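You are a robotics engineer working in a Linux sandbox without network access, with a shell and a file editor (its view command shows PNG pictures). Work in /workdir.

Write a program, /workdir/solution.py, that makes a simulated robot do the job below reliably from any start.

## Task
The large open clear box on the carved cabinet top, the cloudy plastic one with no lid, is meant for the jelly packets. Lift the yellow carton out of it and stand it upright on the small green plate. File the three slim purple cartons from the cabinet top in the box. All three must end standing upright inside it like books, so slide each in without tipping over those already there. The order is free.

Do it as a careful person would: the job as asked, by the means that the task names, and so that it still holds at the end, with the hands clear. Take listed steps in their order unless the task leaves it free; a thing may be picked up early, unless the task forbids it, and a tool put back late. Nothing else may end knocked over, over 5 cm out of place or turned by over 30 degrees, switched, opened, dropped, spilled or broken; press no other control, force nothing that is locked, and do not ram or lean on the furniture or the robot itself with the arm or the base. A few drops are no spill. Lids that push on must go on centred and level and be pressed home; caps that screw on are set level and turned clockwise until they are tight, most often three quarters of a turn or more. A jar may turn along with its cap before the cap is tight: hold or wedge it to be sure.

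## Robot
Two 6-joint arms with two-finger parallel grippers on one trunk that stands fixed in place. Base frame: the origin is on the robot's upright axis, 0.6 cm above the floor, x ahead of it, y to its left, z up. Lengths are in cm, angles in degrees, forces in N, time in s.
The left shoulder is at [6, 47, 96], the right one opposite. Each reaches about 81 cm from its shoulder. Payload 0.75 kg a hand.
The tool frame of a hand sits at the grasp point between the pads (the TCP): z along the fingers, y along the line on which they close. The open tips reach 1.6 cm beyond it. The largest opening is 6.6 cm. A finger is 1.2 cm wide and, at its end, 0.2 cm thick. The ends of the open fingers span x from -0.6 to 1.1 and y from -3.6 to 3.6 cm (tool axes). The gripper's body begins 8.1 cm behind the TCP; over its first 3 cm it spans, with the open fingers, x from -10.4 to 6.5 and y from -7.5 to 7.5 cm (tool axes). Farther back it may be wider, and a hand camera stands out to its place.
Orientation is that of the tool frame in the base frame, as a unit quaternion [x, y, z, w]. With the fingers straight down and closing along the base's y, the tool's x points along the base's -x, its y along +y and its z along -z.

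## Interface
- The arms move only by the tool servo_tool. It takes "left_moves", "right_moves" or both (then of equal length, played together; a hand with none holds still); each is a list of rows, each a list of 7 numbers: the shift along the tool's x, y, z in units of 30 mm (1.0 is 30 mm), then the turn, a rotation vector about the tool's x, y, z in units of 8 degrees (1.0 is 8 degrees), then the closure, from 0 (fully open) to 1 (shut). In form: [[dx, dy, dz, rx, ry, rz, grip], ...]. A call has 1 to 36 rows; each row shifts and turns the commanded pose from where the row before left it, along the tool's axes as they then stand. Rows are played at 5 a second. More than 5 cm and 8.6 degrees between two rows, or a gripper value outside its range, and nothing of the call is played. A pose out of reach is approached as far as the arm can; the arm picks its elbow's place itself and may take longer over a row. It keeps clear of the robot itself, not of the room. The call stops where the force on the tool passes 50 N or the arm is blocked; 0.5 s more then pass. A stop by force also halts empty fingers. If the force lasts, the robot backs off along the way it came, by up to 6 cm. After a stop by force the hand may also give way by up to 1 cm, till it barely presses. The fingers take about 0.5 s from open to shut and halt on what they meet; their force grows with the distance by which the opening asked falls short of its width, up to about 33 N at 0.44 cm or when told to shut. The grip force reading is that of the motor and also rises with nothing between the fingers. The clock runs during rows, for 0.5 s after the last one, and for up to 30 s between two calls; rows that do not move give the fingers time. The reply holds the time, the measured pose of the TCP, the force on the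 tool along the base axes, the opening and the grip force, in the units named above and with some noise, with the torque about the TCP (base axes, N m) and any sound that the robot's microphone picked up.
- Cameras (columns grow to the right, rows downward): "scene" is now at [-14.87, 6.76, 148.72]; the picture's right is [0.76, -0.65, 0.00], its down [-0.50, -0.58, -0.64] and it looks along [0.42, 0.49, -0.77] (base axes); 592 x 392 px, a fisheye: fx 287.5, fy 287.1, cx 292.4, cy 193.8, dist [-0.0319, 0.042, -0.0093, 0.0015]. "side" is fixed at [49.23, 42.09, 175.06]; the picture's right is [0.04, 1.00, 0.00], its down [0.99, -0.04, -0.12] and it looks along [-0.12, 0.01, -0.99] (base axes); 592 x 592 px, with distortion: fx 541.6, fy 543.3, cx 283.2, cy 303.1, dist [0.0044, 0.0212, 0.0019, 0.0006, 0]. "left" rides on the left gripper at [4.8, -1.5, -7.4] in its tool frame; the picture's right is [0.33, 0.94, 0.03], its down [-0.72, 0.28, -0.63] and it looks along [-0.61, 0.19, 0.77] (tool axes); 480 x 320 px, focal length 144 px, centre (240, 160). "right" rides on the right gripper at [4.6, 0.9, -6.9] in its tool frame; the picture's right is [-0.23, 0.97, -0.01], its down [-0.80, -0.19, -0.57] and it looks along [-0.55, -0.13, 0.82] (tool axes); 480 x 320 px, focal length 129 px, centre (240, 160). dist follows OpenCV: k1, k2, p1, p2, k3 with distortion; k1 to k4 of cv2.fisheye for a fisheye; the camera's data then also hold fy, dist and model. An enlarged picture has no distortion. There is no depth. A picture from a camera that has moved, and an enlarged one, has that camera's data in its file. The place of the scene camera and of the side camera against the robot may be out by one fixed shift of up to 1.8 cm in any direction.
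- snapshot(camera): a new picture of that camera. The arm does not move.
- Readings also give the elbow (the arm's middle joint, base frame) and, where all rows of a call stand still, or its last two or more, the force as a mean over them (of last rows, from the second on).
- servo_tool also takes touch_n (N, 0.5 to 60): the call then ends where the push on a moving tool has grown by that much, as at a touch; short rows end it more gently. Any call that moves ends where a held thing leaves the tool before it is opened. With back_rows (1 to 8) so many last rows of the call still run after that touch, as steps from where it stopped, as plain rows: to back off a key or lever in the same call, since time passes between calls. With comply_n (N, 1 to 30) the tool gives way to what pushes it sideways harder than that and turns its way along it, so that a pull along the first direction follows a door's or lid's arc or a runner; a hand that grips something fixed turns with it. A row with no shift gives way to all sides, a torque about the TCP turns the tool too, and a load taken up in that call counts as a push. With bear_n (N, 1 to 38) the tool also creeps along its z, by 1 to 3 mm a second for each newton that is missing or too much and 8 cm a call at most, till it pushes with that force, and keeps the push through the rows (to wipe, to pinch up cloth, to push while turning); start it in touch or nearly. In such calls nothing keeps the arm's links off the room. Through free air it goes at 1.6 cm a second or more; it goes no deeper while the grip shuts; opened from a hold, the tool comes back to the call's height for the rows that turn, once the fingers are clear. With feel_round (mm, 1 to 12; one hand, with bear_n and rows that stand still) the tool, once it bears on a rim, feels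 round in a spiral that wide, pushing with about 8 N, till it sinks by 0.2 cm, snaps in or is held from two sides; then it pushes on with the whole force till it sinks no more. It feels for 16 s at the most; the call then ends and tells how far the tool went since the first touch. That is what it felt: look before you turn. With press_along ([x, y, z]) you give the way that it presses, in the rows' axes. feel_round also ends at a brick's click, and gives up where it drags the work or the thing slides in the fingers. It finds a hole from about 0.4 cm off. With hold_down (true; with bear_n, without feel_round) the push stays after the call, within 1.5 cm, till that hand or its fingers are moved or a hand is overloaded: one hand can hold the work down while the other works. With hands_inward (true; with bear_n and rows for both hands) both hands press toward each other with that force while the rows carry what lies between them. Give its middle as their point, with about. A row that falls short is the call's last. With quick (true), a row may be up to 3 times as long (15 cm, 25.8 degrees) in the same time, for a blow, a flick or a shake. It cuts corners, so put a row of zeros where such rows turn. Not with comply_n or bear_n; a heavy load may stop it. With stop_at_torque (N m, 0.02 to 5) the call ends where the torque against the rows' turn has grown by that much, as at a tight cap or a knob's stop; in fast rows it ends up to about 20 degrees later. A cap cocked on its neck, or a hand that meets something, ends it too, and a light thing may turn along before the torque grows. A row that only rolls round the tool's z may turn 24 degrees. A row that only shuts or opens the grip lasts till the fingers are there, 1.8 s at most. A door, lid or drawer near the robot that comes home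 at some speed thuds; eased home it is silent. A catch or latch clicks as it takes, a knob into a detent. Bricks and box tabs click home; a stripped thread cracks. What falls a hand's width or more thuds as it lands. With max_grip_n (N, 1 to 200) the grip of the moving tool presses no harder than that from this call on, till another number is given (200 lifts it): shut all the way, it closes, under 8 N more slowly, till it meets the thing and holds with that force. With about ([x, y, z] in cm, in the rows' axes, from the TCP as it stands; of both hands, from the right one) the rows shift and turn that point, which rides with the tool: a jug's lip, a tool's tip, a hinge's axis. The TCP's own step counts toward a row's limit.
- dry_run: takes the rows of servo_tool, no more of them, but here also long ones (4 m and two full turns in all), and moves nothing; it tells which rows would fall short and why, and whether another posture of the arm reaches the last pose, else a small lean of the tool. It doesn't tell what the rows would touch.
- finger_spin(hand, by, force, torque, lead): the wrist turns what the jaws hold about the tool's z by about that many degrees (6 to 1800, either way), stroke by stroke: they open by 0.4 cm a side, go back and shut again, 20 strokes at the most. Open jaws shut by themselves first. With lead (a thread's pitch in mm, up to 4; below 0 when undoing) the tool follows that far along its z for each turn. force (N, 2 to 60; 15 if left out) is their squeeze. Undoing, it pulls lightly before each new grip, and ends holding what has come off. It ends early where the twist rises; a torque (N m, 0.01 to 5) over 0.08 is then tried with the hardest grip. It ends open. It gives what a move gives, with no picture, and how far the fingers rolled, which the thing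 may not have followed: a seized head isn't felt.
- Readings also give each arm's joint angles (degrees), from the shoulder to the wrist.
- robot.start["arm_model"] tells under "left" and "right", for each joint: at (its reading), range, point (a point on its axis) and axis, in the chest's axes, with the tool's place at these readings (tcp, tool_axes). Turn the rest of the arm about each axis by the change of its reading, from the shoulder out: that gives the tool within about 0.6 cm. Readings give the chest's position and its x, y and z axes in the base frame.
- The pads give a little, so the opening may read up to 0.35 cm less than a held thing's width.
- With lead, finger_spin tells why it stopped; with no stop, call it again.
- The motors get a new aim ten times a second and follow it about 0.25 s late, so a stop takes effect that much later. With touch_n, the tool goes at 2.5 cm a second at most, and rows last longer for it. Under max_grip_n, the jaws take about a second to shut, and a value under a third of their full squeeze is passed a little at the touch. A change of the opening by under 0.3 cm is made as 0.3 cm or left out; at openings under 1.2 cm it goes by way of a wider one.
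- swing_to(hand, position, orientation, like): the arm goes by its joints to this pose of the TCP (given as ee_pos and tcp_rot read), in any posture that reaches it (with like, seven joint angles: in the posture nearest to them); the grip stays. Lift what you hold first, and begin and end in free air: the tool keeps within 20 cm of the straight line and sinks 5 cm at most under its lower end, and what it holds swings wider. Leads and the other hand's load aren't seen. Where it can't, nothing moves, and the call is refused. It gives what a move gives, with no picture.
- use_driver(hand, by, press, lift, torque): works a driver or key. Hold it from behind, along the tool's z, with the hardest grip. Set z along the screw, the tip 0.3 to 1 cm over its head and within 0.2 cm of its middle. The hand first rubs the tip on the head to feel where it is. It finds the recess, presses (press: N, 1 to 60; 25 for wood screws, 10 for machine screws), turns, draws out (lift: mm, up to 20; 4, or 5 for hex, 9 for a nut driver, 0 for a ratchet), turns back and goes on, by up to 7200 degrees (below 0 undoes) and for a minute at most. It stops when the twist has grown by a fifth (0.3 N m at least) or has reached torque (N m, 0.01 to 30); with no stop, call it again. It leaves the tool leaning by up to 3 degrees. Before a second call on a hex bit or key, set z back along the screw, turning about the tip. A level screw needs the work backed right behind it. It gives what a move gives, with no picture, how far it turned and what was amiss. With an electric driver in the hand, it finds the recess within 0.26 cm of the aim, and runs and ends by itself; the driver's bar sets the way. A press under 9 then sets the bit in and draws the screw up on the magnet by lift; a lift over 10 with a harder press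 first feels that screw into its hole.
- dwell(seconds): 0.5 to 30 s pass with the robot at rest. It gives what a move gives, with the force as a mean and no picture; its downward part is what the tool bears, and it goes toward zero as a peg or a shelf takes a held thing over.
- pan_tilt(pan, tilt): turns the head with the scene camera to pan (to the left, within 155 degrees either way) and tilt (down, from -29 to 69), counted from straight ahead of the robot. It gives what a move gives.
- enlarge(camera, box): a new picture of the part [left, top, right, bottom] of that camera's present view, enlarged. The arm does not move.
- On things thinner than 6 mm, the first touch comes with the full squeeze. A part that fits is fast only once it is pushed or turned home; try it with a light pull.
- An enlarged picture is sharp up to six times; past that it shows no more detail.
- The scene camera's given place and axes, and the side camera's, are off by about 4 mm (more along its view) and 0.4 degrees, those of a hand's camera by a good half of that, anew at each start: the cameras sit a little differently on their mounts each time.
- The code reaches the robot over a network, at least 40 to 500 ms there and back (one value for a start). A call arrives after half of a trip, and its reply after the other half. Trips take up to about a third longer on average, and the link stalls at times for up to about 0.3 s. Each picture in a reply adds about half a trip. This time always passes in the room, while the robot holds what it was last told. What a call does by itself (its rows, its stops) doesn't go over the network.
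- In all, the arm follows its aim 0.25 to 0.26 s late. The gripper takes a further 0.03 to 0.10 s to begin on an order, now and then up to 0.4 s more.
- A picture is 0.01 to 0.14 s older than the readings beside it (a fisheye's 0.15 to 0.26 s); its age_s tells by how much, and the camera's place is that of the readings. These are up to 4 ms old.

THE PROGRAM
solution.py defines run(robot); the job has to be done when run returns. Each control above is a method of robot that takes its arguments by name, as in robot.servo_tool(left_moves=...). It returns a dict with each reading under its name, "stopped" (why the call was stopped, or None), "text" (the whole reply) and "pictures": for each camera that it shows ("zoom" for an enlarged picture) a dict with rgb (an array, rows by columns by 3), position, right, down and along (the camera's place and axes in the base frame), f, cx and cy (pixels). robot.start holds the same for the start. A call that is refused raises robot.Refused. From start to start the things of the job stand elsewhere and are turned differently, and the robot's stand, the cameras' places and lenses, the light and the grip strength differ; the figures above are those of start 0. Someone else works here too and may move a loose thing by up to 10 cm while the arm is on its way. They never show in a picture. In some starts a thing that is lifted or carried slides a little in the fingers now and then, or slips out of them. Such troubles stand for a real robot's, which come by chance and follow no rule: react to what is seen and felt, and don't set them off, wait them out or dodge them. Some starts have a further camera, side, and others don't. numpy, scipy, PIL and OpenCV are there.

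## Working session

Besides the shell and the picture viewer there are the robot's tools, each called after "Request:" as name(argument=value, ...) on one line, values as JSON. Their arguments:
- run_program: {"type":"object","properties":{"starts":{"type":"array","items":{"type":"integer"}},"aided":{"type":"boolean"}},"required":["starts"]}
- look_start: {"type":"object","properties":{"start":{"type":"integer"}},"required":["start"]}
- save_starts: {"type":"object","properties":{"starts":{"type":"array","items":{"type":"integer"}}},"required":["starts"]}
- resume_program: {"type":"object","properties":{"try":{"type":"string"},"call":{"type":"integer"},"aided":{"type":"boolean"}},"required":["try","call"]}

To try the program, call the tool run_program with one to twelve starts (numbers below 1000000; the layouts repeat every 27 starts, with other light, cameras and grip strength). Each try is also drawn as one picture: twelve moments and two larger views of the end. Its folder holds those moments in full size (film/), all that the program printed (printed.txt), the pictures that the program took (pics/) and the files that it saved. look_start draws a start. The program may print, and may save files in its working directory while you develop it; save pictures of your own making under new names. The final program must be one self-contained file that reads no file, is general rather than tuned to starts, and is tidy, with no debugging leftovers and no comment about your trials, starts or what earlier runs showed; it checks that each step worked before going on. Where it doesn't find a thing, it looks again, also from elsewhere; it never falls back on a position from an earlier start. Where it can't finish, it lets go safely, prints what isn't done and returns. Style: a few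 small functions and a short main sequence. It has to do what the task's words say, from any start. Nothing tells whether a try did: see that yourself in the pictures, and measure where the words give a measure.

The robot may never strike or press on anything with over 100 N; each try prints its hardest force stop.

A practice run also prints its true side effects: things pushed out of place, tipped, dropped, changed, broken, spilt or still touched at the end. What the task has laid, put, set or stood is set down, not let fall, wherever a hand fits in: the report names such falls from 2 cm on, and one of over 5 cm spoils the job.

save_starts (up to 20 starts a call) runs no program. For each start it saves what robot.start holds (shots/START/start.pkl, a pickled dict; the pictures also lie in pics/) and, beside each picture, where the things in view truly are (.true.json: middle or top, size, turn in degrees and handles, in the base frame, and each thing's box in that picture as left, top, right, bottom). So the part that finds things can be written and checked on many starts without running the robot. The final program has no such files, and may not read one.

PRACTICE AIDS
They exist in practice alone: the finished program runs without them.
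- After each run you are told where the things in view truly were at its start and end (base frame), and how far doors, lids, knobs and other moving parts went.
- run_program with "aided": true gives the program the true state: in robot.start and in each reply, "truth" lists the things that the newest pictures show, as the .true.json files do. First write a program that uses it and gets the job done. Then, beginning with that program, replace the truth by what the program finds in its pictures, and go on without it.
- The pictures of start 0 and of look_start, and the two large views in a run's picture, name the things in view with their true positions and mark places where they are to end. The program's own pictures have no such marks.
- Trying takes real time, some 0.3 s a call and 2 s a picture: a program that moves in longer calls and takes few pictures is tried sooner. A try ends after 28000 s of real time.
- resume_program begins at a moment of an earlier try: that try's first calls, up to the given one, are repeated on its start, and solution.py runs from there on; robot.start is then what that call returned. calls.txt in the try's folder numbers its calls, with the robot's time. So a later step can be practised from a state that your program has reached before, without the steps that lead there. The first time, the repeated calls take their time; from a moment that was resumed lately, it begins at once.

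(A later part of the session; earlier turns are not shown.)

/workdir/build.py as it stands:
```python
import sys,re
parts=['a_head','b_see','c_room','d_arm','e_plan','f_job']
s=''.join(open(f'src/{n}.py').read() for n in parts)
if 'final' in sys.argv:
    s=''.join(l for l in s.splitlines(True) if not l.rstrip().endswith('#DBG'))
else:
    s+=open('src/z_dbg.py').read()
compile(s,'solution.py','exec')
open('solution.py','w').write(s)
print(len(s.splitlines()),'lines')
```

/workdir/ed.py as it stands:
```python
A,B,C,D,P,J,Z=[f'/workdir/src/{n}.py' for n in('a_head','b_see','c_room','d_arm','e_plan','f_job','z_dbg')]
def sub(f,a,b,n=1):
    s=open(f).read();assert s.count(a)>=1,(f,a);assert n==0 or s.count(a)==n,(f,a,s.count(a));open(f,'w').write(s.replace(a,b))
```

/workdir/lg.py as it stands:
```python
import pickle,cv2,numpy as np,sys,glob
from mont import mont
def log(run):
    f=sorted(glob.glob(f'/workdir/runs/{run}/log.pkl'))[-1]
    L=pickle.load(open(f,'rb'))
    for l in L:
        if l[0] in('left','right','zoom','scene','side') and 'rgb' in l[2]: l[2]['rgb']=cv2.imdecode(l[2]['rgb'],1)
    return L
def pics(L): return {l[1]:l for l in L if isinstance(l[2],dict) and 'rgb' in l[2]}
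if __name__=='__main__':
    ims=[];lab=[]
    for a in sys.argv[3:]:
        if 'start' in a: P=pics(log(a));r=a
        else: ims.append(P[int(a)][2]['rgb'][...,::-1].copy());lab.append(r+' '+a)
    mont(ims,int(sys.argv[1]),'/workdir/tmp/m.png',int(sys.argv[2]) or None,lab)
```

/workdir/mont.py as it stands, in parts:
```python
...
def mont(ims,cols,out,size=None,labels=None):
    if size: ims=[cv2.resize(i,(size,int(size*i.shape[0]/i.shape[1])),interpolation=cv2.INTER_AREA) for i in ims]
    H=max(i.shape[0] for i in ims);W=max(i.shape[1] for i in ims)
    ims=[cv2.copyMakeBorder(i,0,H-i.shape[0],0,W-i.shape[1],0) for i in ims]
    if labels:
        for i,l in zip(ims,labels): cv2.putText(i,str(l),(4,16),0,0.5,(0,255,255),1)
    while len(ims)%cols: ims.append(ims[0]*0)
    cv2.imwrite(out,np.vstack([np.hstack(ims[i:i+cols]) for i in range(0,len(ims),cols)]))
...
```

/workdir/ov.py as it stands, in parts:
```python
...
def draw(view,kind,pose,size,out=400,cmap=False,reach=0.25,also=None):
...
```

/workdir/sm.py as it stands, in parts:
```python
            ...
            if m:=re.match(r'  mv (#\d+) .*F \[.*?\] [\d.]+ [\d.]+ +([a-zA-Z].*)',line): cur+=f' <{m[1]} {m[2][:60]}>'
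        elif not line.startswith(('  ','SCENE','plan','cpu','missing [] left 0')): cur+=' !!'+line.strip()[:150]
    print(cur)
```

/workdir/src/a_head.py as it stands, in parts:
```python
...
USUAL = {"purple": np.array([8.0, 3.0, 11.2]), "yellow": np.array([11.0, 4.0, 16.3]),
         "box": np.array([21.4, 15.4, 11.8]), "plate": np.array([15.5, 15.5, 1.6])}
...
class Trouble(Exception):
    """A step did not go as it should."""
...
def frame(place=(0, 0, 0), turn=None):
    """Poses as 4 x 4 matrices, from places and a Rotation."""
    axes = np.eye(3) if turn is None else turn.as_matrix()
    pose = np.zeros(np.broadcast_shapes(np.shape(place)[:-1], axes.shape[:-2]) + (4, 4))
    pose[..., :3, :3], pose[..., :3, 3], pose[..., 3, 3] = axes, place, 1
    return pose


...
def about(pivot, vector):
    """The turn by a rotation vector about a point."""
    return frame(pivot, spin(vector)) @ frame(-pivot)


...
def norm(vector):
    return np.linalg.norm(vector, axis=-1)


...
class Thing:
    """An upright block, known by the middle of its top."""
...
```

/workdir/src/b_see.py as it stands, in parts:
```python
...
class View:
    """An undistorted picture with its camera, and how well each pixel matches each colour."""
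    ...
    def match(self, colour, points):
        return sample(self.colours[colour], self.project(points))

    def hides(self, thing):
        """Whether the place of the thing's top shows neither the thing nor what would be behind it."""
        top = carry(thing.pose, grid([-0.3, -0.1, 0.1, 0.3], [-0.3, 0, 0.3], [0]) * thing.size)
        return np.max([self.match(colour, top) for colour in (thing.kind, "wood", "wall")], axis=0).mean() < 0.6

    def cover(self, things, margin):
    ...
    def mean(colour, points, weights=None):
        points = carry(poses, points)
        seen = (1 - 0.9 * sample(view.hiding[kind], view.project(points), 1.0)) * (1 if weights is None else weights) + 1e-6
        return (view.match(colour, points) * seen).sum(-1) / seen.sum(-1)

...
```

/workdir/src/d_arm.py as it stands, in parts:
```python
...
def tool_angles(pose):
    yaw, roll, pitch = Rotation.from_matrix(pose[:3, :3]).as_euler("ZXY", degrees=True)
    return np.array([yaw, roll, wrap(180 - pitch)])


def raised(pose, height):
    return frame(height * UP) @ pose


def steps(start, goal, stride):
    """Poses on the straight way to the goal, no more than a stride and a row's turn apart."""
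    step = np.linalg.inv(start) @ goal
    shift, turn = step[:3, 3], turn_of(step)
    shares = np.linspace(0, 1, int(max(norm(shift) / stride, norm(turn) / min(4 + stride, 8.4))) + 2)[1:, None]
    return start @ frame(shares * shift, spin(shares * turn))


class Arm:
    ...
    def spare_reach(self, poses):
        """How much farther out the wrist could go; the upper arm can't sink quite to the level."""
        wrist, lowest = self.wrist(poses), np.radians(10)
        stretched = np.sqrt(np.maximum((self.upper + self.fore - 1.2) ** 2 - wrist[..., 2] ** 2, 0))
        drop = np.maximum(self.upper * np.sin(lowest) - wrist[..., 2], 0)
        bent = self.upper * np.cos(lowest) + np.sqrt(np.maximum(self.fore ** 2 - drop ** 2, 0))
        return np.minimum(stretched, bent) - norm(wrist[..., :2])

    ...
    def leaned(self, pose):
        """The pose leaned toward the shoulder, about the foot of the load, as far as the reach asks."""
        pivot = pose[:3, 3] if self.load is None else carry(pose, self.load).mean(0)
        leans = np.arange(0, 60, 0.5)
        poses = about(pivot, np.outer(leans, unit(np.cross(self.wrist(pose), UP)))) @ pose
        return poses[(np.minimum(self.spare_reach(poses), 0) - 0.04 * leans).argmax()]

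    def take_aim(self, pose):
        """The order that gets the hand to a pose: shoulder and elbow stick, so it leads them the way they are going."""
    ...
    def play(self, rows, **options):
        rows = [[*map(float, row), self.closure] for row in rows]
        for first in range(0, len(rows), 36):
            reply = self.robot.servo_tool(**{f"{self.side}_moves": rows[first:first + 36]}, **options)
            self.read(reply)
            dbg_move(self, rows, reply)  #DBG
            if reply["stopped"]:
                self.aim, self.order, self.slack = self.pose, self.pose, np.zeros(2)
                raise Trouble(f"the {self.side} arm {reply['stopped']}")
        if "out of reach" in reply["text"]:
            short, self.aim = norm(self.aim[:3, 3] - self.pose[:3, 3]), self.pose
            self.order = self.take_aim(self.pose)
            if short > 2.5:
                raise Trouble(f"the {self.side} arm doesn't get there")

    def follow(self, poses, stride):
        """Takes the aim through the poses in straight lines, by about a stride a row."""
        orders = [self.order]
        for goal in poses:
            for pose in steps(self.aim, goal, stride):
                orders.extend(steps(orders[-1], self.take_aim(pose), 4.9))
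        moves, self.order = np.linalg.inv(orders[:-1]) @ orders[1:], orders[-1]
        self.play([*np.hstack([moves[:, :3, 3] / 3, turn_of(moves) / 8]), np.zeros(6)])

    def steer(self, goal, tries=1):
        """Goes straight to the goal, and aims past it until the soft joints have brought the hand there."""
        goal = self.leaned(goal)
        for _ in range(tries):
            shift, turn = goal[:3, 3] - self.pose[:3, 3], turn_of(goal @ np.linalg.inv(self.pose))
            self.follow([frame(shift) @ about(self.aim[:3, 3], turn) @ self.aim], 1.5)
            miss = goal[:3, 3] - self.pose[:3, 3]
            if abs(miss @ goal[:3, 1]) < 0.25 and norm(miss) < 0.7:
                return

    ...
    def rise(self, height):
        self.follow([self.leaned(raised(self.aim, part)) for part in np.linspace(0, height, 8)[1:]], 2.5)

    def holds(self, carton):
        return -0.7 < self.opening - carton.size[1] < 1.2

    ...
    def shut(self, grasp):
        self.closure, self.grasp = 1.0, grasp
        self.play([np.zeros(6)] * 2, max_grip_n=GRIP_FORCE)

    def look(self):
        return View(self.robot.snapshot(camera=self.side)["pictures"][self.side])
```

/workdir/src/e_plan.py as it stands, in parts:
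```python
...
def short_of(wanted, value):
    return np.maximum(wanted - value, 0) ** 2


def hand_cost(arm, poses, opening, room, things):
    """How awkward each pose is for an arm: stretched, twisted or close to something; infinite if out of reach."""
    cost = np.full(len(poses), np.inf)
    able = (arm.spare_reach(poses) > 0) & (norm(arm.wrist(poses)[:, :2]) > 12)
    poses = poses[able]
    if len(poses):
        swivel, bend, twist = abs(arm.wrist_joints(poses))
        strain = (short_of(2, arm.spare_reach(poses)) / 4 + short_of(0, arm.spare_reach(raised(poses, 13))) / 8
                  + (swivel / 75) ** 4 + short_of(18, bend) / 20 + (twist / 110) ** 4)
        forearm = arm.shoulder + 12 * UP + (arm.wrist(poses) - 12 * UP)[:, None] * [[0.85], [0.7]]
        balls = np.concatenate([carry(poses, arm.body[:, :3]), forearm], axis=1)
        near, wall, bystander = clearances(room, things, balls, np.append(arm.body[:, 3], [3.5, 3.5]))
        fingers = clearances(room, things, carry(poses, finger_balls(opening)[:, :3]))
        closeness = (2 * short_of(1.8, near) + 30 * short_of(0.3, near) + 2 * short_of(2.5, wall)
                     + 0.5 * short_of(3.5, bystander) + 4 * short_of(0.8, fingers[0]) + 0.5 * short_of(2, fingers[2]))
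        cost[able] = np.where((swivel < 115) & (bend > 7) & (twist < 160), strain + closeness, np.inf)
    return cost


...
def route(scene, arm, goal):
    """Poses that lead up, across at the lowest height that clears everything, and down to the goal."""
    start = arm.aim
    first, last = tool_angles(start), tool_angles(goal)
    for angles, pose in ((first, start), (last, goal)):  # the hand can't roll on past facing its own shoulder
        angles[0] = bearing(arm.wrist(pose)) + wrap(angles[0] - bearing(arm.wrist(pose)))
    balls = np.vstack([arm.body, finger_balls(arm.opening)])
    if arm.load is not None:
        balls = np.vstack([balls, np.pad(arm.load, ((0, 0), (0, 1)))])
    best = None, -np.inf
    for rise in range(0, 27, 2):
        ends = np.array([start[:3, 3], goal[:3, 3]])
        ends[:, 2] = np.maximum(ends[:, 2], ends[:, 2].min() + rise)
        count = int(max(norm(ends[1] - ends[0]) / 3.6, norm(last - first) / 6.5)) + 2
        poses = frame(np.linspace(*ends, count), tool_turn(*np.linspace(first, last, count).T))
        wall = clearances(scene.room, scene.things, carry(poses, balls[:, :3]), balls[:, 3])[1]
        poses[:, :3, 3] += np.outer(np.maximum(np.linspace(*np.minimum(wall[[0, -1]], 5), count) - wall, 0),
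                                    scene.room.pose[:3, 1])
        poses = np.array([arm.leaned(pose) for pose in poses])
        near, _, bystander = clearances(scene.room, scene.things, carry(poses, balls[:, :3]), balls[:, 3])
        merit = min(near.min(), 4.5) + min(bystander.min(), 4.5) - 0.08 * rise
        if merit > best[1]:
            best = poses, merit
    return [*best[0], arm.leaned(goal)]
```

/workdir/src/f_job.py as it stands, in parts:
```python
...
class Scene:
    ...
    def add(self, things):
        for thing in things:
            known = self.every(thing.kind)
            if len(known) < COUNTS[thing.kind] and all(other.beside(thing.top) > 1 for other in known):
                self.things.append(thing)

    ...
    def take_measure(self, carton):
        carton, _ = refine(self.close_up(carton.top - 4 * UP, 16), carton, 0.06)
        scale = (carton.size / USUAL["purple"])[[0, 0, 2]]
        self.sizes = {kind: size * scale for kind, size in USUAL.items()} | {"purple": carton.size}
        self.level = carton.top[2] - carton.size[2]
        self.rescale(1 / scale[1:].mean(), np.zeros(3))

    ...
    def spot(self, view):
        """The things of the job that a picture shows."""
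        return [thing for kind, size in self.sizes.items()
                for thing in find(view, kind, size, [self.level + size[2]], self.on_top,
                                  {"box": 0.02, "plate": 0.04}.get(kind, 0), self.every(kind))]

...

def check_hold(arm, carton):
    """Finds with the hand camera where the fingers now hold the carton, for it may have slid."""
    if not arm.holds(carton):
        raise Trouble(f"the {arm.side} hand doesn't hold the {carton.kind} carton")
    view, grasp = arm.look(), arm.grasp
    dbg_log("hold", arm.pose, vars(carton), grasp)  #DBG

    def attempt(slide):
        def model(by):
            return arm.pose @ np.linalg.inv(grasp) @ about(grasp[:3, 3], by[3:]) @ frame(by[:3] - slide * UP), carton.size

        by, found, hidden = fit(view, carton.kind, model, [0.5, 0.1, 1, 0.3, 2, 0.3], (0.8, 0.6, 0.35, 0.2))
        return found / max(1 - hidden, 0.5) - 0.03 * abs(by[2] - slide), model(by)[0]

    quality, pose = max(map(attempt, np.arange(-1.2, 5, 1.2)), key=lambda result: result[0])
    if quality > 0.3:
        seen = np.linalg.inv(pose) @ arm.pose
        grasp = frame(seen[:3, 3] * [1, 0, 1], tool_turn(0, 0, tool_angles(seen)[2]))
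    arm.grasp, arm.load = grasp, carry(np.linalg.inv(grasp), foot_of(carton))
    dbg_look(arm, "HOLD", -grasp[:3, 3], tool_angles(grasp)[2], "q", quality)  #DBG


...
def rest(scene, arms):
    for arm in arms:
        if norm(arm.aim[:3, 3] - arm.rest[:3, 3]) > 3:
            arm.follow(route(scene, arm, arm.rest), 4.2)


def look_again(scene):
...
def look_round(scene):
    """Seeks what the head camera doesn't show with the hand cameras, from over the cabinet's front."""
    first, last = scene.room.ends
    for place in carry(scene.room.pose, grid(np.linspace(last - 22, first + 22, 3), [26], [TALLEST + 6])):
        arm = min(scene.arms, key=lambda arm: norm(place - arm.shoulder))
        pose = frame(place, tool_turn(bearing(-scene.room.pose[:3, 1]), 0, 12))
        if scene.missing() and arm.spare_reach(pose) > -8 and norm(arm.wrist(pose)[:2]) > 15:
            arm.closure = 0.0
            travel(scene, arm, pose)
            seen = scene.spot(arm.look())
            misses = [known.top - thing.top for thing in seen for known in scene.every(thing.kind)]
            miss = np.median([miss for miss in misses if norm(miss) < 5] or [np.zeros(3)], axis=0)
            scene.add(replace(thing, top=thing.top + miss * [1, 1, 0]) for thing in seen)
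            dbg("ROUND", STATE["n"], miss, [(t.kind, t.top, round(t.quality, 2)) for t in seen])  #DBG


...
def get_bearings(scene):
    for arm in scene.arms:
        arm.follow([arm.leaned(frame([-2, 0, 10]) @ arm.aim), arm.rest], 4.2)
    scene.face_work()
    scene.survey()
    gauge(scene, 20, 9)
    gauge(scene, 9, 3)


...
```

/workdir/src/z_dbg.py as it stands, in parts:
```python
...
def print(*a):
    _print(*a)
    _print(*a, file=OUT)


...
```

View /workdir/tmp/m.png

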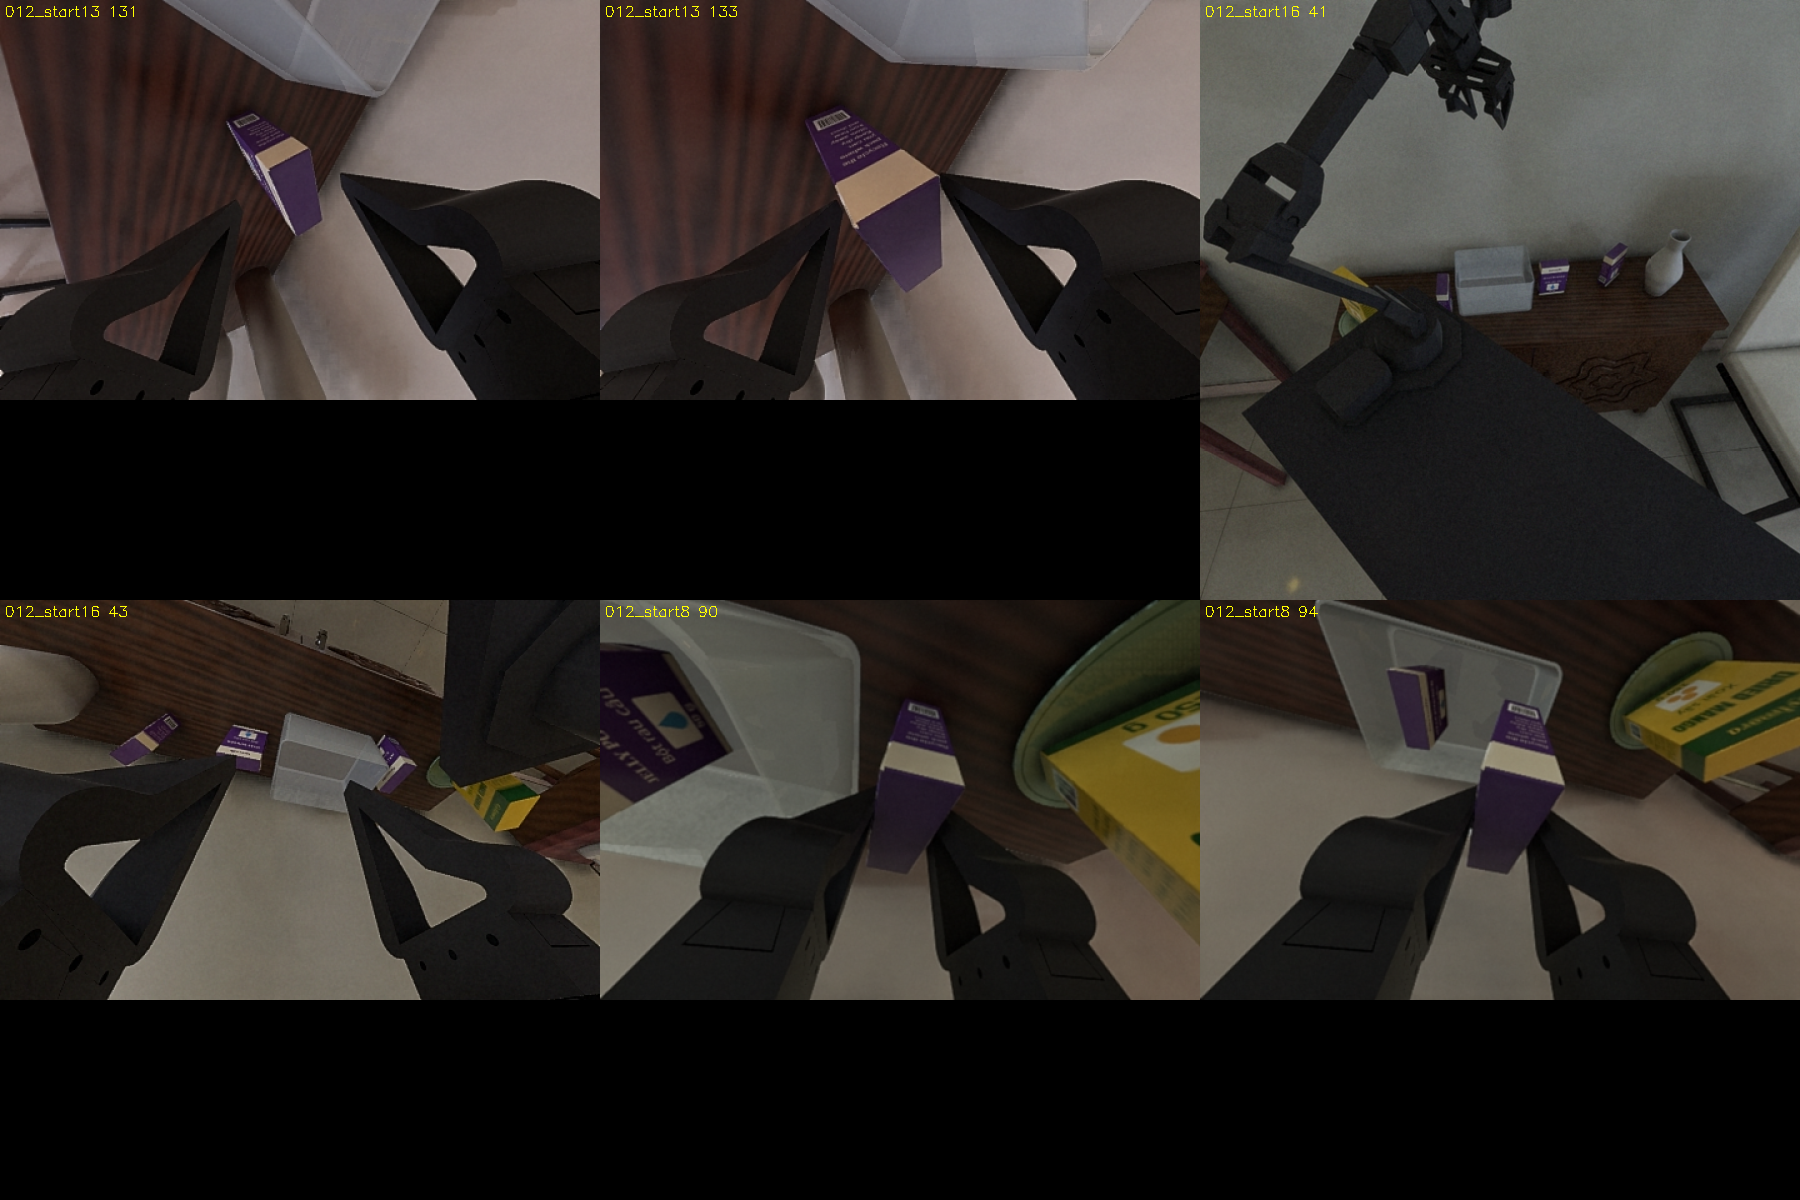

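```bash
cd /workdir && python3 - <<'E'
from ed import *
sub(P,'short_of(2, arm.spare_reach(poses)) / 4','short_of(3.2, arm.spare_reach(poses)) / 3')
sub(P,'2 * short_of(1.8, near) + 30 * short_of(0.3, near)','2 * short_of(1.8, near) + 30 * short_of(0.9, near)')
sub(D,'self.follow([frame(shift) @ about(self.aim[:3, 3], turn) @ self.aim], 1.5)','self.follow([frame(shift) @ about(self.aim[:3, 3], turn) @ self.aim], 1.5)')
sub(D,'for pose in steps(self.aim, goal, stride):','for pose in steps(self.aim, self.leaned(goal), stride):')
sub(D,'self.follow([self.leaned(raised(self.aim, part)) for part in np.linspace(0, height, 8)[1:]], 2.5)','self.follow(steps(self.aim, raised(self.aim, height), 2), 2.5)')
sub(J,'arm.follow([arm.leaned(frame([-2, 0, 10]) @ arm.aim), arm.rest], 4.2)','arm.follow([frame([-2, 0, 10]) @ arm.aim, arm.rest], 4.2)')
sub(P,'return [*best[0], arm.leaned(goal)]','return [*best[0], goal]')
sub(D,'''            short, self.aim = norm(self.aim[:3, 3] - self.pose[:3, 3]), self.pose
            self.order = self.take_aim(self.pose)
            if short > 2.5:
                raise Trouble(f"the {self.side} arm doesn't get there")
''','''            if self.catch_up() > 2.5:
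                raise Trouble(f"the {self.side} arm doesn't get there")

    def catch_up(self):
        """Counts anew from where the hand is if the motors have not followed their orders. Gives by how much."""
        short = norm(self.aim[:3, 3] - self.pose[:3, 3])
        if short > 1.2:
            self.aim = self.pose
            self.order = self.take_aim(self.pose)
        return short
''')
sub(D,'''        if "out of reach" in reply["text"]:
            if self.catch_up() > 2.5:
                raise''','''        if "out of reach" in reply["text"] and self.catch_up() > 2.5:
            raise''')
sub(J,'''            arm.follow(route(scene, arm, arm.rest), 4.2)
''','''            arm.follow(route(scene, arm, arm.rest), 4.2)
            arm.catch_up()
''')
sub(J,'''    check_hold(arm, carton)
    arm.rise(scene.sizes["box"][2] + 3)
''','''    if not arm.holds(carton):  # a carton that stands askew in the jaws comes round once its foot is free
        arm.rise(1.5)
        arm.shut(arm.grasp)
    check_hold(arm, carton)
    arm.rise(scene.sizes["box"][2] + 3)
''')
sub(B,'''"""Whether the place of the thing's top shows neither the thing nor what would be behind it."""''','''"""Whether something stands before part of the thing's top, and nothing shows that would be behind it."""''')
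sub(B,'''        return np.max([self.match(colour, top) for colour in (thing.kind, "wood", "wall")], axis=0).mean() < 0.6
''','''        own, wood, wall = (self.match(colour, top) for colour in (thing.kind, "wood", "wall"))
        behind = (np.maximum(wood, wall) * (1 - own)).mean()
        return behind < 0.35 and own.mean() + behind < 0.8
''')
sub(J,'''            seen = scene.spot(arm.look())
''','''            seen = [thing for thing in scene.spot(arm.look()) if norm((thing.top - arm.pose[:3, 3])[:2]) < 32]
''')
E
cat > t4.py <<'E'
from ov import *
import sys
ims=[];lab=[]
for r in sys.argv[1:]:
  L=log(r);P=pics(L)
  for h in [l for l in L if l[0]=='hold'][6:12]:
    pose,c,grasp=h[2];c=Thing(c['kind'],c['top'],c['yaw'],c['size'])
    class A:pass
    a=A();a.pose=pose;a.grasp=grasp;a.holds=lambda c:True;v=View(P[h[1]][2]);a.look=lambda:v
    check_hold(a,c);print(h[1],-a.grasp[:3,3],tool_angles(a.grasp)[2],c.size,[t['size'] for t in P[h[1]][3] if t['name'][:5]=='jelly'][:1])
    ims.append(draw(v,c.kind,pose@np.linalg.inv(a.grasp),c.size,cmap=len(ims)%2));lab.append(str(h[1]))
mont(ims,3,'tmp/m.png',400,lab)
E
python3 t4.py 012_start8
```

```text
90 [0.64 0.   0.87] 13.099100625285132 [ 7.79  2.51 10.13] [[7.7, 2.9, 9.9]]
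92 [0.1  0.   1.85] 10.584603724521912 [ 7.79  2.51 10.13] [[7.7, 2.9, 9.9]]
94 [ 0.03 -0.    2.59] 6.027411649314587 [ 7.79  2.51 10.13] [[7.7, 2.9, 9.9]]
118 [0.62 0.   1.92] 11.619670349594259 [ 7.79  2.51 10.13] [[7.7, 2.9, 9.9]]
120 [ 0.98 -0.    1.16] 12.385270791664283 [ 7.79  2.51 10.13] [[7.7, 2.9, 9.9]]
122 [0.6  0.   2.06] 10.679660477008582 [ 7.79  2.51 10.13] [[7.7, 2.9, 9.9]]
```

View /workdir/tmp/m.png

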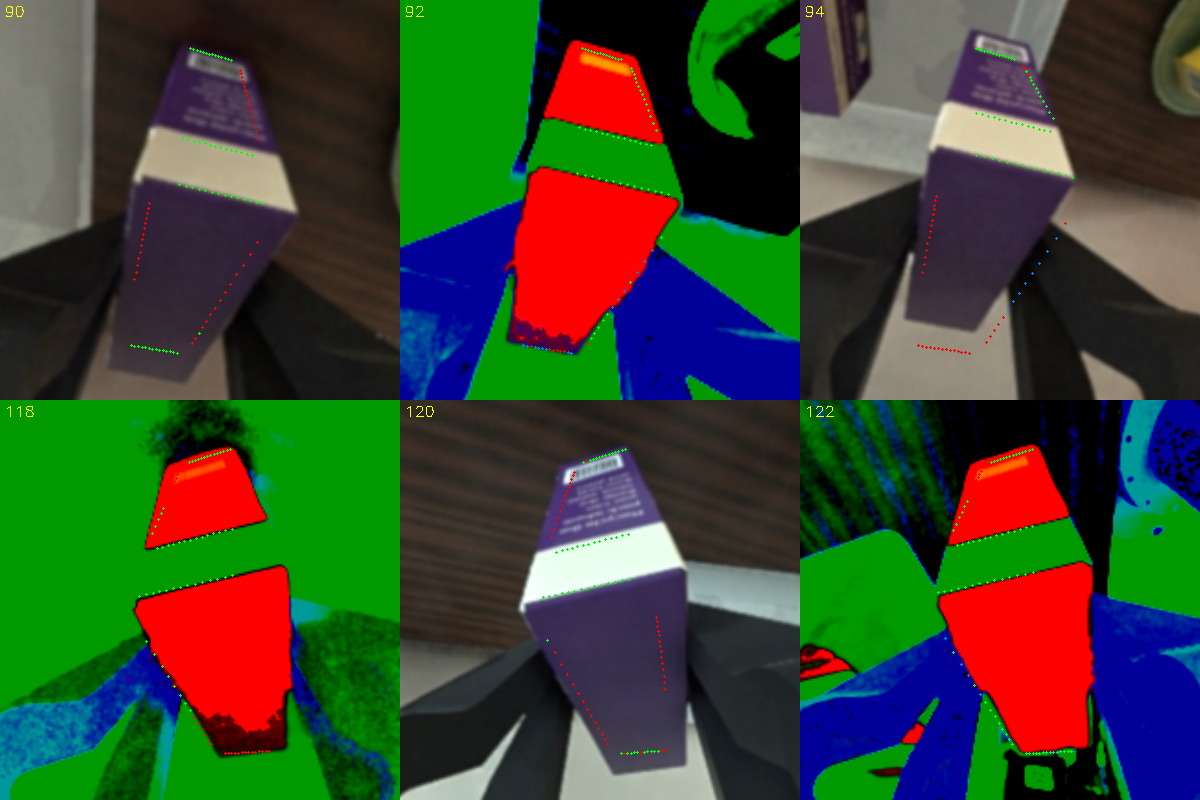

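```bash
cd /workdir && cat > t5.py <<'E'
from ov import *
import glob
seen=set()
for d in sorted(glob.glob('runs/0[01][0289]_start*/log.pkl'),reverse=True):
    r=d.split('/')[1];s=r.split('start')[1]
    if s in seen or r<'008':continue
    L=log(r);P=pics(L)
    sc=[l for l in L if l[0]=='scene' and 'things' in l[2]]
    if not sc: continue
    seen.add(s)
    T={t['name'][:5]:np.array(t['size']) for l in L for t in l[3] or [] if len(t['size'])==3}
    z=sc[-1][2]['sizes']
    print(r,'pur',z['purple']/T['jelly'],'yel',z['yellow']/T['dried'],'box',z['box']/T['food '] if 'food ' in T else '','true',T['jelly']/USUAL['purple'])
E
python3 t5.py
```

```text
Traceback (most recent call last):
  File "/workdir/t5.py", line 11, in <module>
    T={t['name'][:5]:np.array(t['size']) for l in L for t in l[3] or [] if len(t['size'])==3}
                                                                               ~^^^^^^^^
KeyError: 'size'
```

```bash
cd /workdir && sed -i "s/len(t\['size'\])==3/len(t.get('size',''))==3/" t5.py && python3 t5.py
```

```text
012_start9 pur [1.   0.88 1.02] yel [1.   0.99 1.02] box [1.   1.   1.02] true [1.06 1.07 0.99]
012_start8 pur [1.01 0.86 1.02] yel [1.01 1.   1.02] box [1.01 1.01 1.03] true [0.96 0.97 0.88]
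012_start26 pur [0.99 0.97 1.  ] yel [0.99 0.98 1.  ] box [0.99 1.   0.99] true [0.96 0.97 0.9 ]
012_start17 pur [1.02 0.96 1.01] yel [1.02 1.02 1.01] box [1.02 1.02 1.01] true [1.05 1.07 0.99]
012_start16 pur [0.99 0.97 1.01] yel [0.99 0.97 1.  ] box [0.98 0.98 1.01] true [0.96 0.97 1.01]
012_start13 pur [0.99 0.96 1.  ] yel [0.98 0.98 1.  ] box [0.98 0.98 0.99] true [1.06 1.07 1.08]
010_start7 pur [0.99 0.97 0.99] yel [0.99 0.99 1.  ] box [0.99 0.99 0.99] true [0.93 0.93 0.96]
010_start6 pur [1.   1.02 1.02] yel [0.99 1.   1.02] box [0.99 1.   1.02] true [1.07 1.07 1.14]
010_start3 pur [1.01 0.94 1.01] yel [1.   1.01 1.  ] box [1.   1.01 1.01] true [1.02 1.03 0.98]
010_start15 pur [1.01 1.04 1.03] yel [1.02 1.01 1.03] box [1.02 1.01 1.02] true [0.97 0.97 0.92]
010_start14 pur [1.   0.98 1.01] yel [1.   1.01 1.  ] box [1. 1. 1.] true [1.06 1.07 1.01]
010_start12 pur [1.   0.95 1.01] yel [1.   1.   1.01] box [1. 1. 1.] true [1.07 1.07 1.01]
010_start11 pur [0.96 0.95 0.98] yel [0.97 0.96 0.99] box [0.97 0.96 0.98] true [0.97 0.97 0.99]
009_start5 pur [1.02 0.98 1.03] yel [1.02 1.02 1.03] box [1.02 1.02 1.03] true [1.07 1.07 1.12]
009_start21 pur [1.01 1.   1.02] yel [1.01 1.02 1.03] box [1.02 1.02 1.03] true [1.04 1.03 1.07]
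009_start2 pur [0.98 0.98 1.  ] yel [0.98 1.   1.01] box [0.99 0.99 1.  ] true [0.96 0.97 1.02]
009_start10 pur [0.98 0.96 1.  ] yel [0.98 0.99 1.  ] box [0.98 0.98 1.  ] true [1.04 1.03 1.04]
009_start1 pur [1.   0.98 1.02] yel [0.99 0.99 1.01] box [0.99 1.   1.01] true [0.94 0.93 0.98]
008_start0 pur [1.02 1.03 1.03] yel [1.02 1.02 1.04] box [1.02 1.02 1.03] true [1.07 1.07 1.01]
```

```bash
cd /workdir && python3 - <<'E'
from ed import *
sub(J,''' for kind, size in USUAL.items()} | {"purple": carton.size}''',''' for kind, size in USUAL.items()}''')
sub('sm.py',"'missing [] left 0')","'missing [] left 0','Not done')")
E
python3 build.py
```

```text
1298 lines
```

Request:
run_program(starts=[13,16,6,45,46,47,49,50,51,52], aided=true)

```text
start 13: the program ran to its end; ended at 304 s after 182 calls; force stops 0; side effects: none; picture: runs/013_start13/film.png
truly, at the start (base frame, cm): dried mango box middle [51.5, 12.2, 81.5], turned -176.0 degrees; small plate middle [53.5, 44.3, 73.3], turned -65.0 degrees; jelly powder box middle [54.0, 29.1, 78.3], turned 20.0 degrees; jelly powder box middle [55.6, -25.9, 78.3], turned 23.0 degrees; jelly powder box middle [59.6, -6.9, 78.3], turned 136.0 degrees; food box middle [51.5, 12.2, 78.6], turned -86.0 degrees
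truly, at the end (base frame, cm): dried mango box middle [53.7, 44.6, 82.3], turned -179.0 degrees; small plate middle [53.6, 44.4, 73.3], turned -66.0 degrees; jelly powder box middle [50.9, 19.2, 78.7], turned 1.0 degrees; food box top [51.1, 12.6, 72.7], turned -87.0 degrees; jelly powder box middle [52.7, 13.0, 78.7], turned -176.0 degrees; jelly powder box middle [52.0, 6.8, 78.7], turned -174.0 degrees
truly, parts that move: carved cabinet left door turns from 0 (shut) to 100 (open) degrees: 0 at the start, 0 to 0 on the way, 0 at the end; carved cabinet right door turns from 0 (shut) to 100 (open) degrees: 0 at the start, 0 to 0 on the way, 0 at the end
Trying again: the right arm stopped in row 2 (right hand): the held thing left the tool; the commanded pose is now the measured one
Trying again: the right arm stopped in row 2 (right hand): the held thing left the tool; the commanded pose is now the measured one

start 16: the program ran to its end; ended at 246 s after 137 calls; force stops 0; side effects: dried mango box tipped; dried mango box was dropped, not set down; picture: runs/013_start16/film.png
truly, at the start (base frame, cm): dried mango box middle [38.7, 52.6, 75.5], turned -134.0 degrees; small plate middle [8.4, 72.2, 67.9], turned 134.0 degrees; jelly powder box middle [25.6, 59.0, 72.5], turned 43.0 degrees; jelly powder box middle [66.4, 29.6, 72.5], turned 176.0 degrees; jelly powder box middle [50.8, 40.5, 72.5], turned -42.0 degrees; food box middle [38.7, 52.6, 72.9], turned -44.0 degrees
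truly, at the end (base frame, cm): dried mango box middle [22.0, 73.4, 70.0], turned -96.0 degrees; small plate middle [8.4, 72.1, 67.9], turned 134.0 degrees; jelly powder box middle [34.7, 55.5, 73.0], turned 47.0 degrees; food box top [39.5, 51.9, 67.3], turned -43.0 degrees; jelly powder box middle [43.4, 47.9, 73.0], turned -133.0 degrees; jelly powder box middle [39.3, 52.2, 73.0], turned 45.0 degrees
truly, parts that move: carved cabinet right door turns from 0 (shut) to 100 (open) degrees: 0 at the start, 0 to 0 on the way, 0 at the end; carved cabinet left door turns from 0 (shut) to 100 (open) degrees: 0 at the start, 0 to 0 on the way, 0 at the end
Trying again: the left arm stopped in row 19 (left hand): the held thing left the tool; the commanded pose is now the measured one
Trying again: something has been moved
Not done: a yellow carton is not to be seen standing

start 6: the program ran to its end; ended at 180 s after 128 calls; force stops 0; side effects: none; picture: runs/013_start6/film.png
truly, at the start (base frame, cm): dried mango box middle [48.0, 54.0, 84.9], turned -134.0 degrees; small plate middle [16.0, 77.9, 76.2], turned 33.0 degrees; jelly powder box middle [23.0, 57.0, 81.5], turned 63.0 degrees; jelly powder box middle [75.6, 29.3, 81.5], turned 20.0 degrees; jelly powder box middle [55.1, 34.2, 81.5], turned -175.0 degrees; food box middle [48.0, 54.0, 81.9], turned -44.0 degrees
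truly, at the end (base frame, cm): dried mango box middle [16.6, 79.1, 85.8], turned -110.0 degrees; small plate middle [16.6, 79.1, 76.2], turned 35.0 degrees; jelly powder box middle [42.9, 58.5, 82.0], turned 52.0 degrees; food box top [48.0, 54.0, 75.6], turned -44.0 degrees; jelly powder box middle [53.0, 50.4, 82.0], turned 47.0 degrees; jelly powder box middle [47.6, 54.3, 82.0], turned -140.0 degrees
truly, parts that move: carved cabinet left door turns from 0 (shut) to 100 (open) degrees: 0 at the start, 0 to 0 on the way, 0 at the end

start 45: the program ran to its end; ended at 200 s after 127 calls; force stops 0; side effects: none; picture: runs/013_start45/film.png
truly, at the start (base frame, cm): dried mango box middle [49.5, 3.3, 73.1], turned -174.0 degrees; small plate middle [46.0, 39.0, 65.7], turned -178.0 degrees; jelly powder box middle [50.2, 20.2, 70.2], turned -1.0 degrees; food box top [49.5, 3.3, 65.2], turned -84.0 degrees; jelly powder box middle [53.6, -22.6, 70.2], turned 115.0 degrees; jelly powder box middle [54.6, -15.1, 70.2], turned 173.0 degrees; salted plums jar middle [63.0, 30.8, 70.7], turned 164.0 degrees; food box middle [49.5, 3.3, 70.5], turned -84.0 degrees; red wine bottle middle [67.1, -35.0, 78.4], turned -18.0 degrees; vase middle [60.5, -48.4, 74.7], turned -178.0 degrees
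truly, at the end (base frame, cm): dried mango box middle [46.6, 39.1, 73.9], turned 151.0 degrees; small plate middle [46.5, 39.0, 65.7], turned -178.0 degrees; jelly powder box middle [49.1, 8.7, 70.6], turned 3.0 degrees; food box top [49.5, 3.1, 65.2], turned -84.0 degrees; jelly powder box middle [48.4, 3.5, 70.6], turned 7.0 degrees; jelly powder box middle [50.0, -2.9, 70.6], turned -173.0 degrees
truly, parts that move: carved cabinet left door turns from 0 (shut) to 100 (open) degrees: 0 at the start, 0 to 0 on the way, 0 at the end; carved cabinet right door turns from 0 (shut) to 100 (open) degrees: 0 at the start, 0 to 0 on the way, 0 at the end

start 46: the program ran to its end; ended at 199 s after 131 calls; force stops 0; side effects: none; picture: runs/013_start46/film.png
truly, at the start (base frame, cm): dried mango box middle [38.2, -4.1, 67.7], turned -175.0 degrees; small plate middle [38.0, 27.3, 60.8], turned 20.0 degrees; jelly powder box middle [38.7, 11.3, 65.0], turned -137.0 degrees; food box top [38.2, -4.1, 60.2], turned -85.0 degrees; jelly powder box middle [47.3, -31.8, 65.0], turned -170.0 degrees; jelly powder box middle [44.2, -21.7, 65.0], turned -86.0 degrees; food box middle [38.2, -4.1, 65.3], turned -85.0 degrees; vase middle [47.4, -57.6, 69.2], turned -117.0 degrees
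truly, at the end (base frame, cm): dried mango box middle [38.4, 27.1, 68.3], turned 178.0 degrees; small plate middle [38.3, 27.1, 60.8], turned 21.0 degrees; jelly powder box middle [37.9, 2.0, 65.4], turned 4.0 degrees; food box top [38.2, -3.9, 60.2], turned -85.0 degrees; jelly powder box middle [38.9, -3.4, 65.4], turned -174.0 degrees; jelly powder box middle [39.0, -9.3, 65.4], turned -176.0 degrees
truly, parts that move: carved cabinet left door turns from 0 (shut) to 100 (open) degrees: 0 at the start, 0 to 0 on the way, 0 at the end; carved cabinet right door turns from 0 (shut) to 100 (open) degrees: 0 at the start, 0 to 0 on the way, 0 at the end

start 47: the program ran to its end; ended at 249 s after 160 calls; force stops 0; side effects: none; picture: runs/013_start47/film.png
truly, at the start (base frame, cm): dried mango box middle [35.7, 3.9, 64.5], turned 178.0 degrees; small plate middle [42.2, 31.2, 57.9], turned -67.0 degrees; jelly powder box middle [34.8, 18.5, 61.9], turned 175.0 degrees; food box top [35.7, 3.9, 57.4], turned -92.0 degrees; jelly powder box middle [39.5, -23.1, 61.9], turned 37.0 degrees; jelly powder box middle [42.5, -14.0, 61.9], turned 124.0 degrees; food box middle [35.7, 3.9, 62.2], turned -92.0 degrees; kitchen roll middle [49.2, 48.9, 65.3], turned -63.0 degrees; vase middle [42.9, -45.6, 65.9], turned 128.0 degrees
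truly, at the end (base frame, cm): dried mango box middle [42.2, 31.2, 65.3], turned 160.0 degrees; small plate middle [42.2, 31.2, 57.9], turned -68.0 degrees; jelly powder box middle [36.4, 9.2, 62.3], turned 174.0 degrees; jelly powder box middle [35.2, 3.5, 62.3], turned -2.0 degrees; jelly powder box middle [35.2, -1.5, 62.3], turned -3.0 degrees
truly, parts that move: carved cabinet left door turns from 0 (shut) to 100 (open) degrees: 0 at the start, 0 to 0 on the way, 0 at the end; carved cabinet right door turns from 0 (shut) to 100 (open) degrees: 0 at the start, 0 to 0 on the way, 0 at the end

start 49: the program ran to its end; ended at 343 s after 184 calls; force stops 0; side effects: none; picture: runs/013_start49/film.png
truly, at the start (base frame, cm): dried mango box middle [60.8, 12.9, 72.5], turned -175.0 degrees; small plate middle [47.7, 45.3, 65.2], turned 176.0 degrees; jelly powder box middle [56.2, 28.8, 69.7], turned -174.0 degrees; jelly powder box middle [64.6, -26.8, 69.7], turned 64.0 degrees; jelly powder box middle [50.5, -13.3, 69.7], turned -63.0 degrees; food box middle [60.8, 12.9, 70.0], turned -85.0 degrees; lotus seeds jar middle [68.6, -9.8, 70.0], turned 105.0 degrees; brandy bottle middle [63.5, 55.7, 75.4], turned -22.0 degrees; vase middle [65.9, -39.4, 74.1], turned -145.0 degrees
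truly, at the end (base frame, cm): dried mango box middle [48.4, 45.2, 73.3], turned 151.0 degrees; small plate middle [48.3, 45.2, 65.2], turned 177.0 degrees; jelly powder box middle [60.6, 19.4, 70.1], turned -177.0 degrees; jelly powder box middle [59.6, 6.3, 70.1], turned -179.0 degrees; jelly powder box middle [59.9, 12.7, 70.1], turned 6.0 degrees
truly, parts that move: carved cabinet left door turns from 0 (shut) to 100 (open) degrees: 0 at the start, 0 to 0 on the way, 0 at the end; carved cabinet right door turns from 0 (shut) to 100 (open) degrees: 0 at the start, 0 to 0 on the way, 0 at the end

start 50: the program ran to its end; ended at 222 s after 130 calls; force stops 0; side effects: none; picture: runs/013_start50/film.png
truly, at the start (base frame, cm): dried mango box middle [46.4, -1.0, 72.2], turned -174.0 degrees; small plate middle [42.2, 26.8, 64.8], turned -35.0 degrees; jelly powder box middle [42.5, 14.9, 69.3], turned 20.0 degrees; food box top [46.4, -1.0, 64.3], turned -84.0 degrees; jelly powder box middle [52.2, -32.8, 69.3], turned 58.0 degrees; jelly powder box middle [54.5, -18.7, 69.3], turned -155.0 degrees; food box middle [46.4, -1.0, 69.6], turned -84.0 degrees; vase middle [51.3, -49.3, 73.8], turned -147.0 degrees; toilet roll middle [64.0, -47.4, 68.6], turned -41.0 degrees
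truly, at the end (base frame, cm): dried mango box middle [41.8, 26.6, 73.1], turned 179.0 degrees; small plate middle [41.8, 26.7, 64.8], turned -35.0 degrees; jelly powder box middle [46.2, 5.0, 69.7], turned 10.0 degrees; jelly powder box middle [47.2, -6.1, 69.7], turned 8.0 degrees; jelly powder box middle [47.5, -0.4, 69.7], turned -173.0 degrees
truly, parts that move: carved cabinet left door turns from 0 (shut) to 100 (open) degrees: 0 at the start, 0 to 0 on the way, 0 at the end; carved cabinet right door turns from 0 (shut) to 100 (open) degrees: 0 at the start, 0 to 0 on the way, 0 at the end

start 51: the program ran to its end; ended at 282 s after 158 calls; force stops 0; side effects: none; picture: runs/013_start51/film.png
truly, at the start (base frame, cm): dried mango box middle [49.0, -2.1, 71.8], turned 178.0 degrees; small plate middle [57.1, 28.4, 64.5], turned 22.0 degrees; jelly powder box middle [43.9, 12.7, 69.0], turned 22.0 degrees; food box top [49.0, -2.1, 63.9], turned -92.0 degrees; jelly powder box middle [53.2, -33.0, 69.0], turned 132.0 degrees; jelly powder box middle [55.1, -17.5, 69.0], turned -8.0 degrees; vase middle [46.1, -50.5, 73.4], turned 172.0 degrees; food box middle [49.0, -2.1, 69.3], turned -92.0 degrees; toilet roll middle [60.8, -53.3, 68.5], turned 114.0 degrees
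truly, at the end (base frame, cm): dried mango box middle [56.9, 28.0, 72.6], turned 160.0 degrees; small plate middle [57.0, 28.0, 64.5], turned 22.0 degrees; jelly powder box middle [47.1, 3.2, 69.4], turned 3.0 degrees; jelly powder box middle [49.0, -1.8, 69.4], turned -179.0 degrees; jelly powder box middle [48.7, -7.8, 69.4], turned 1.0 degrees
truly, parts that move: carved cabinet right door turns from 0 (shut) to 100 (open) degrees: 0 at the start, 0 to 0 on the way, 0 at the end; carved cabinet left door turns from 0 (shut) to 100 (open) degrees: 0 at the start, 0 to 0 on the way, 0 at the end
Trying again: the right arm stopped in row 6 (right hand): the held thing left the tool; the commanded pose is now the measured one
Trying again: something has been moved
Trying again: something has been moved

start 52: the program ran to its end; ended at 187 s after 130 calls; force stops 0; side effects: none; picture: runs/013_start52/film.png
truly, at the start (base frame, cm): dried mango box middle [54.5, -9.1, 80.2], turned 173.0 degrees; small plate middle [64.3, 22.5, 72.0], turned 0.0 degrees; jelly powder box middle [57.6, 7.6, 77.0], turned 177.0 degrees; food box top [54.5, -9.1, 71.4], turned -97.0 degrees; jelly powder box middle [59.9, -35.0, 77.0], turned -105.0 degrees; jelly powder box middle [50.2, -30.8, 77.0], turned -172.0 degrees; food box middle [54.5, -9.1, 77.3], turned -97.0 degrees; vase middle [55.8, -61.8, 82.0], turned 166.0 degrees
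truly, at the end (base frame, cm): dried mango box middle [65.2, 22.6, 81.2], turned -150.0 degrees; small plate middle [65.2, 22.4, 72.0], turned 0.0 degrees; jelly powder box middle [55.3, -2.9, 77.4], turned 167.0 degrees; food box top [54.0, -8.4, 71.4], turned -100.0 degrees; jelly powder box middle [53.2, -15.3, 77.4], turned 170.0 degrees; jelly powder box middle [54.7, -8.8, 77.4], turned 172.0 degrees
truly, parts that move: carved cabinet right door turns from 0 (shut) to 100 (open) degrees: 0 at the start, 0 to 0 on the way, 0 at the end; carved cabinet left door turns from 0 (shut) to 100 (open) degrees: 0 at the start, 0 to 0 on the way, 0 at the end
```

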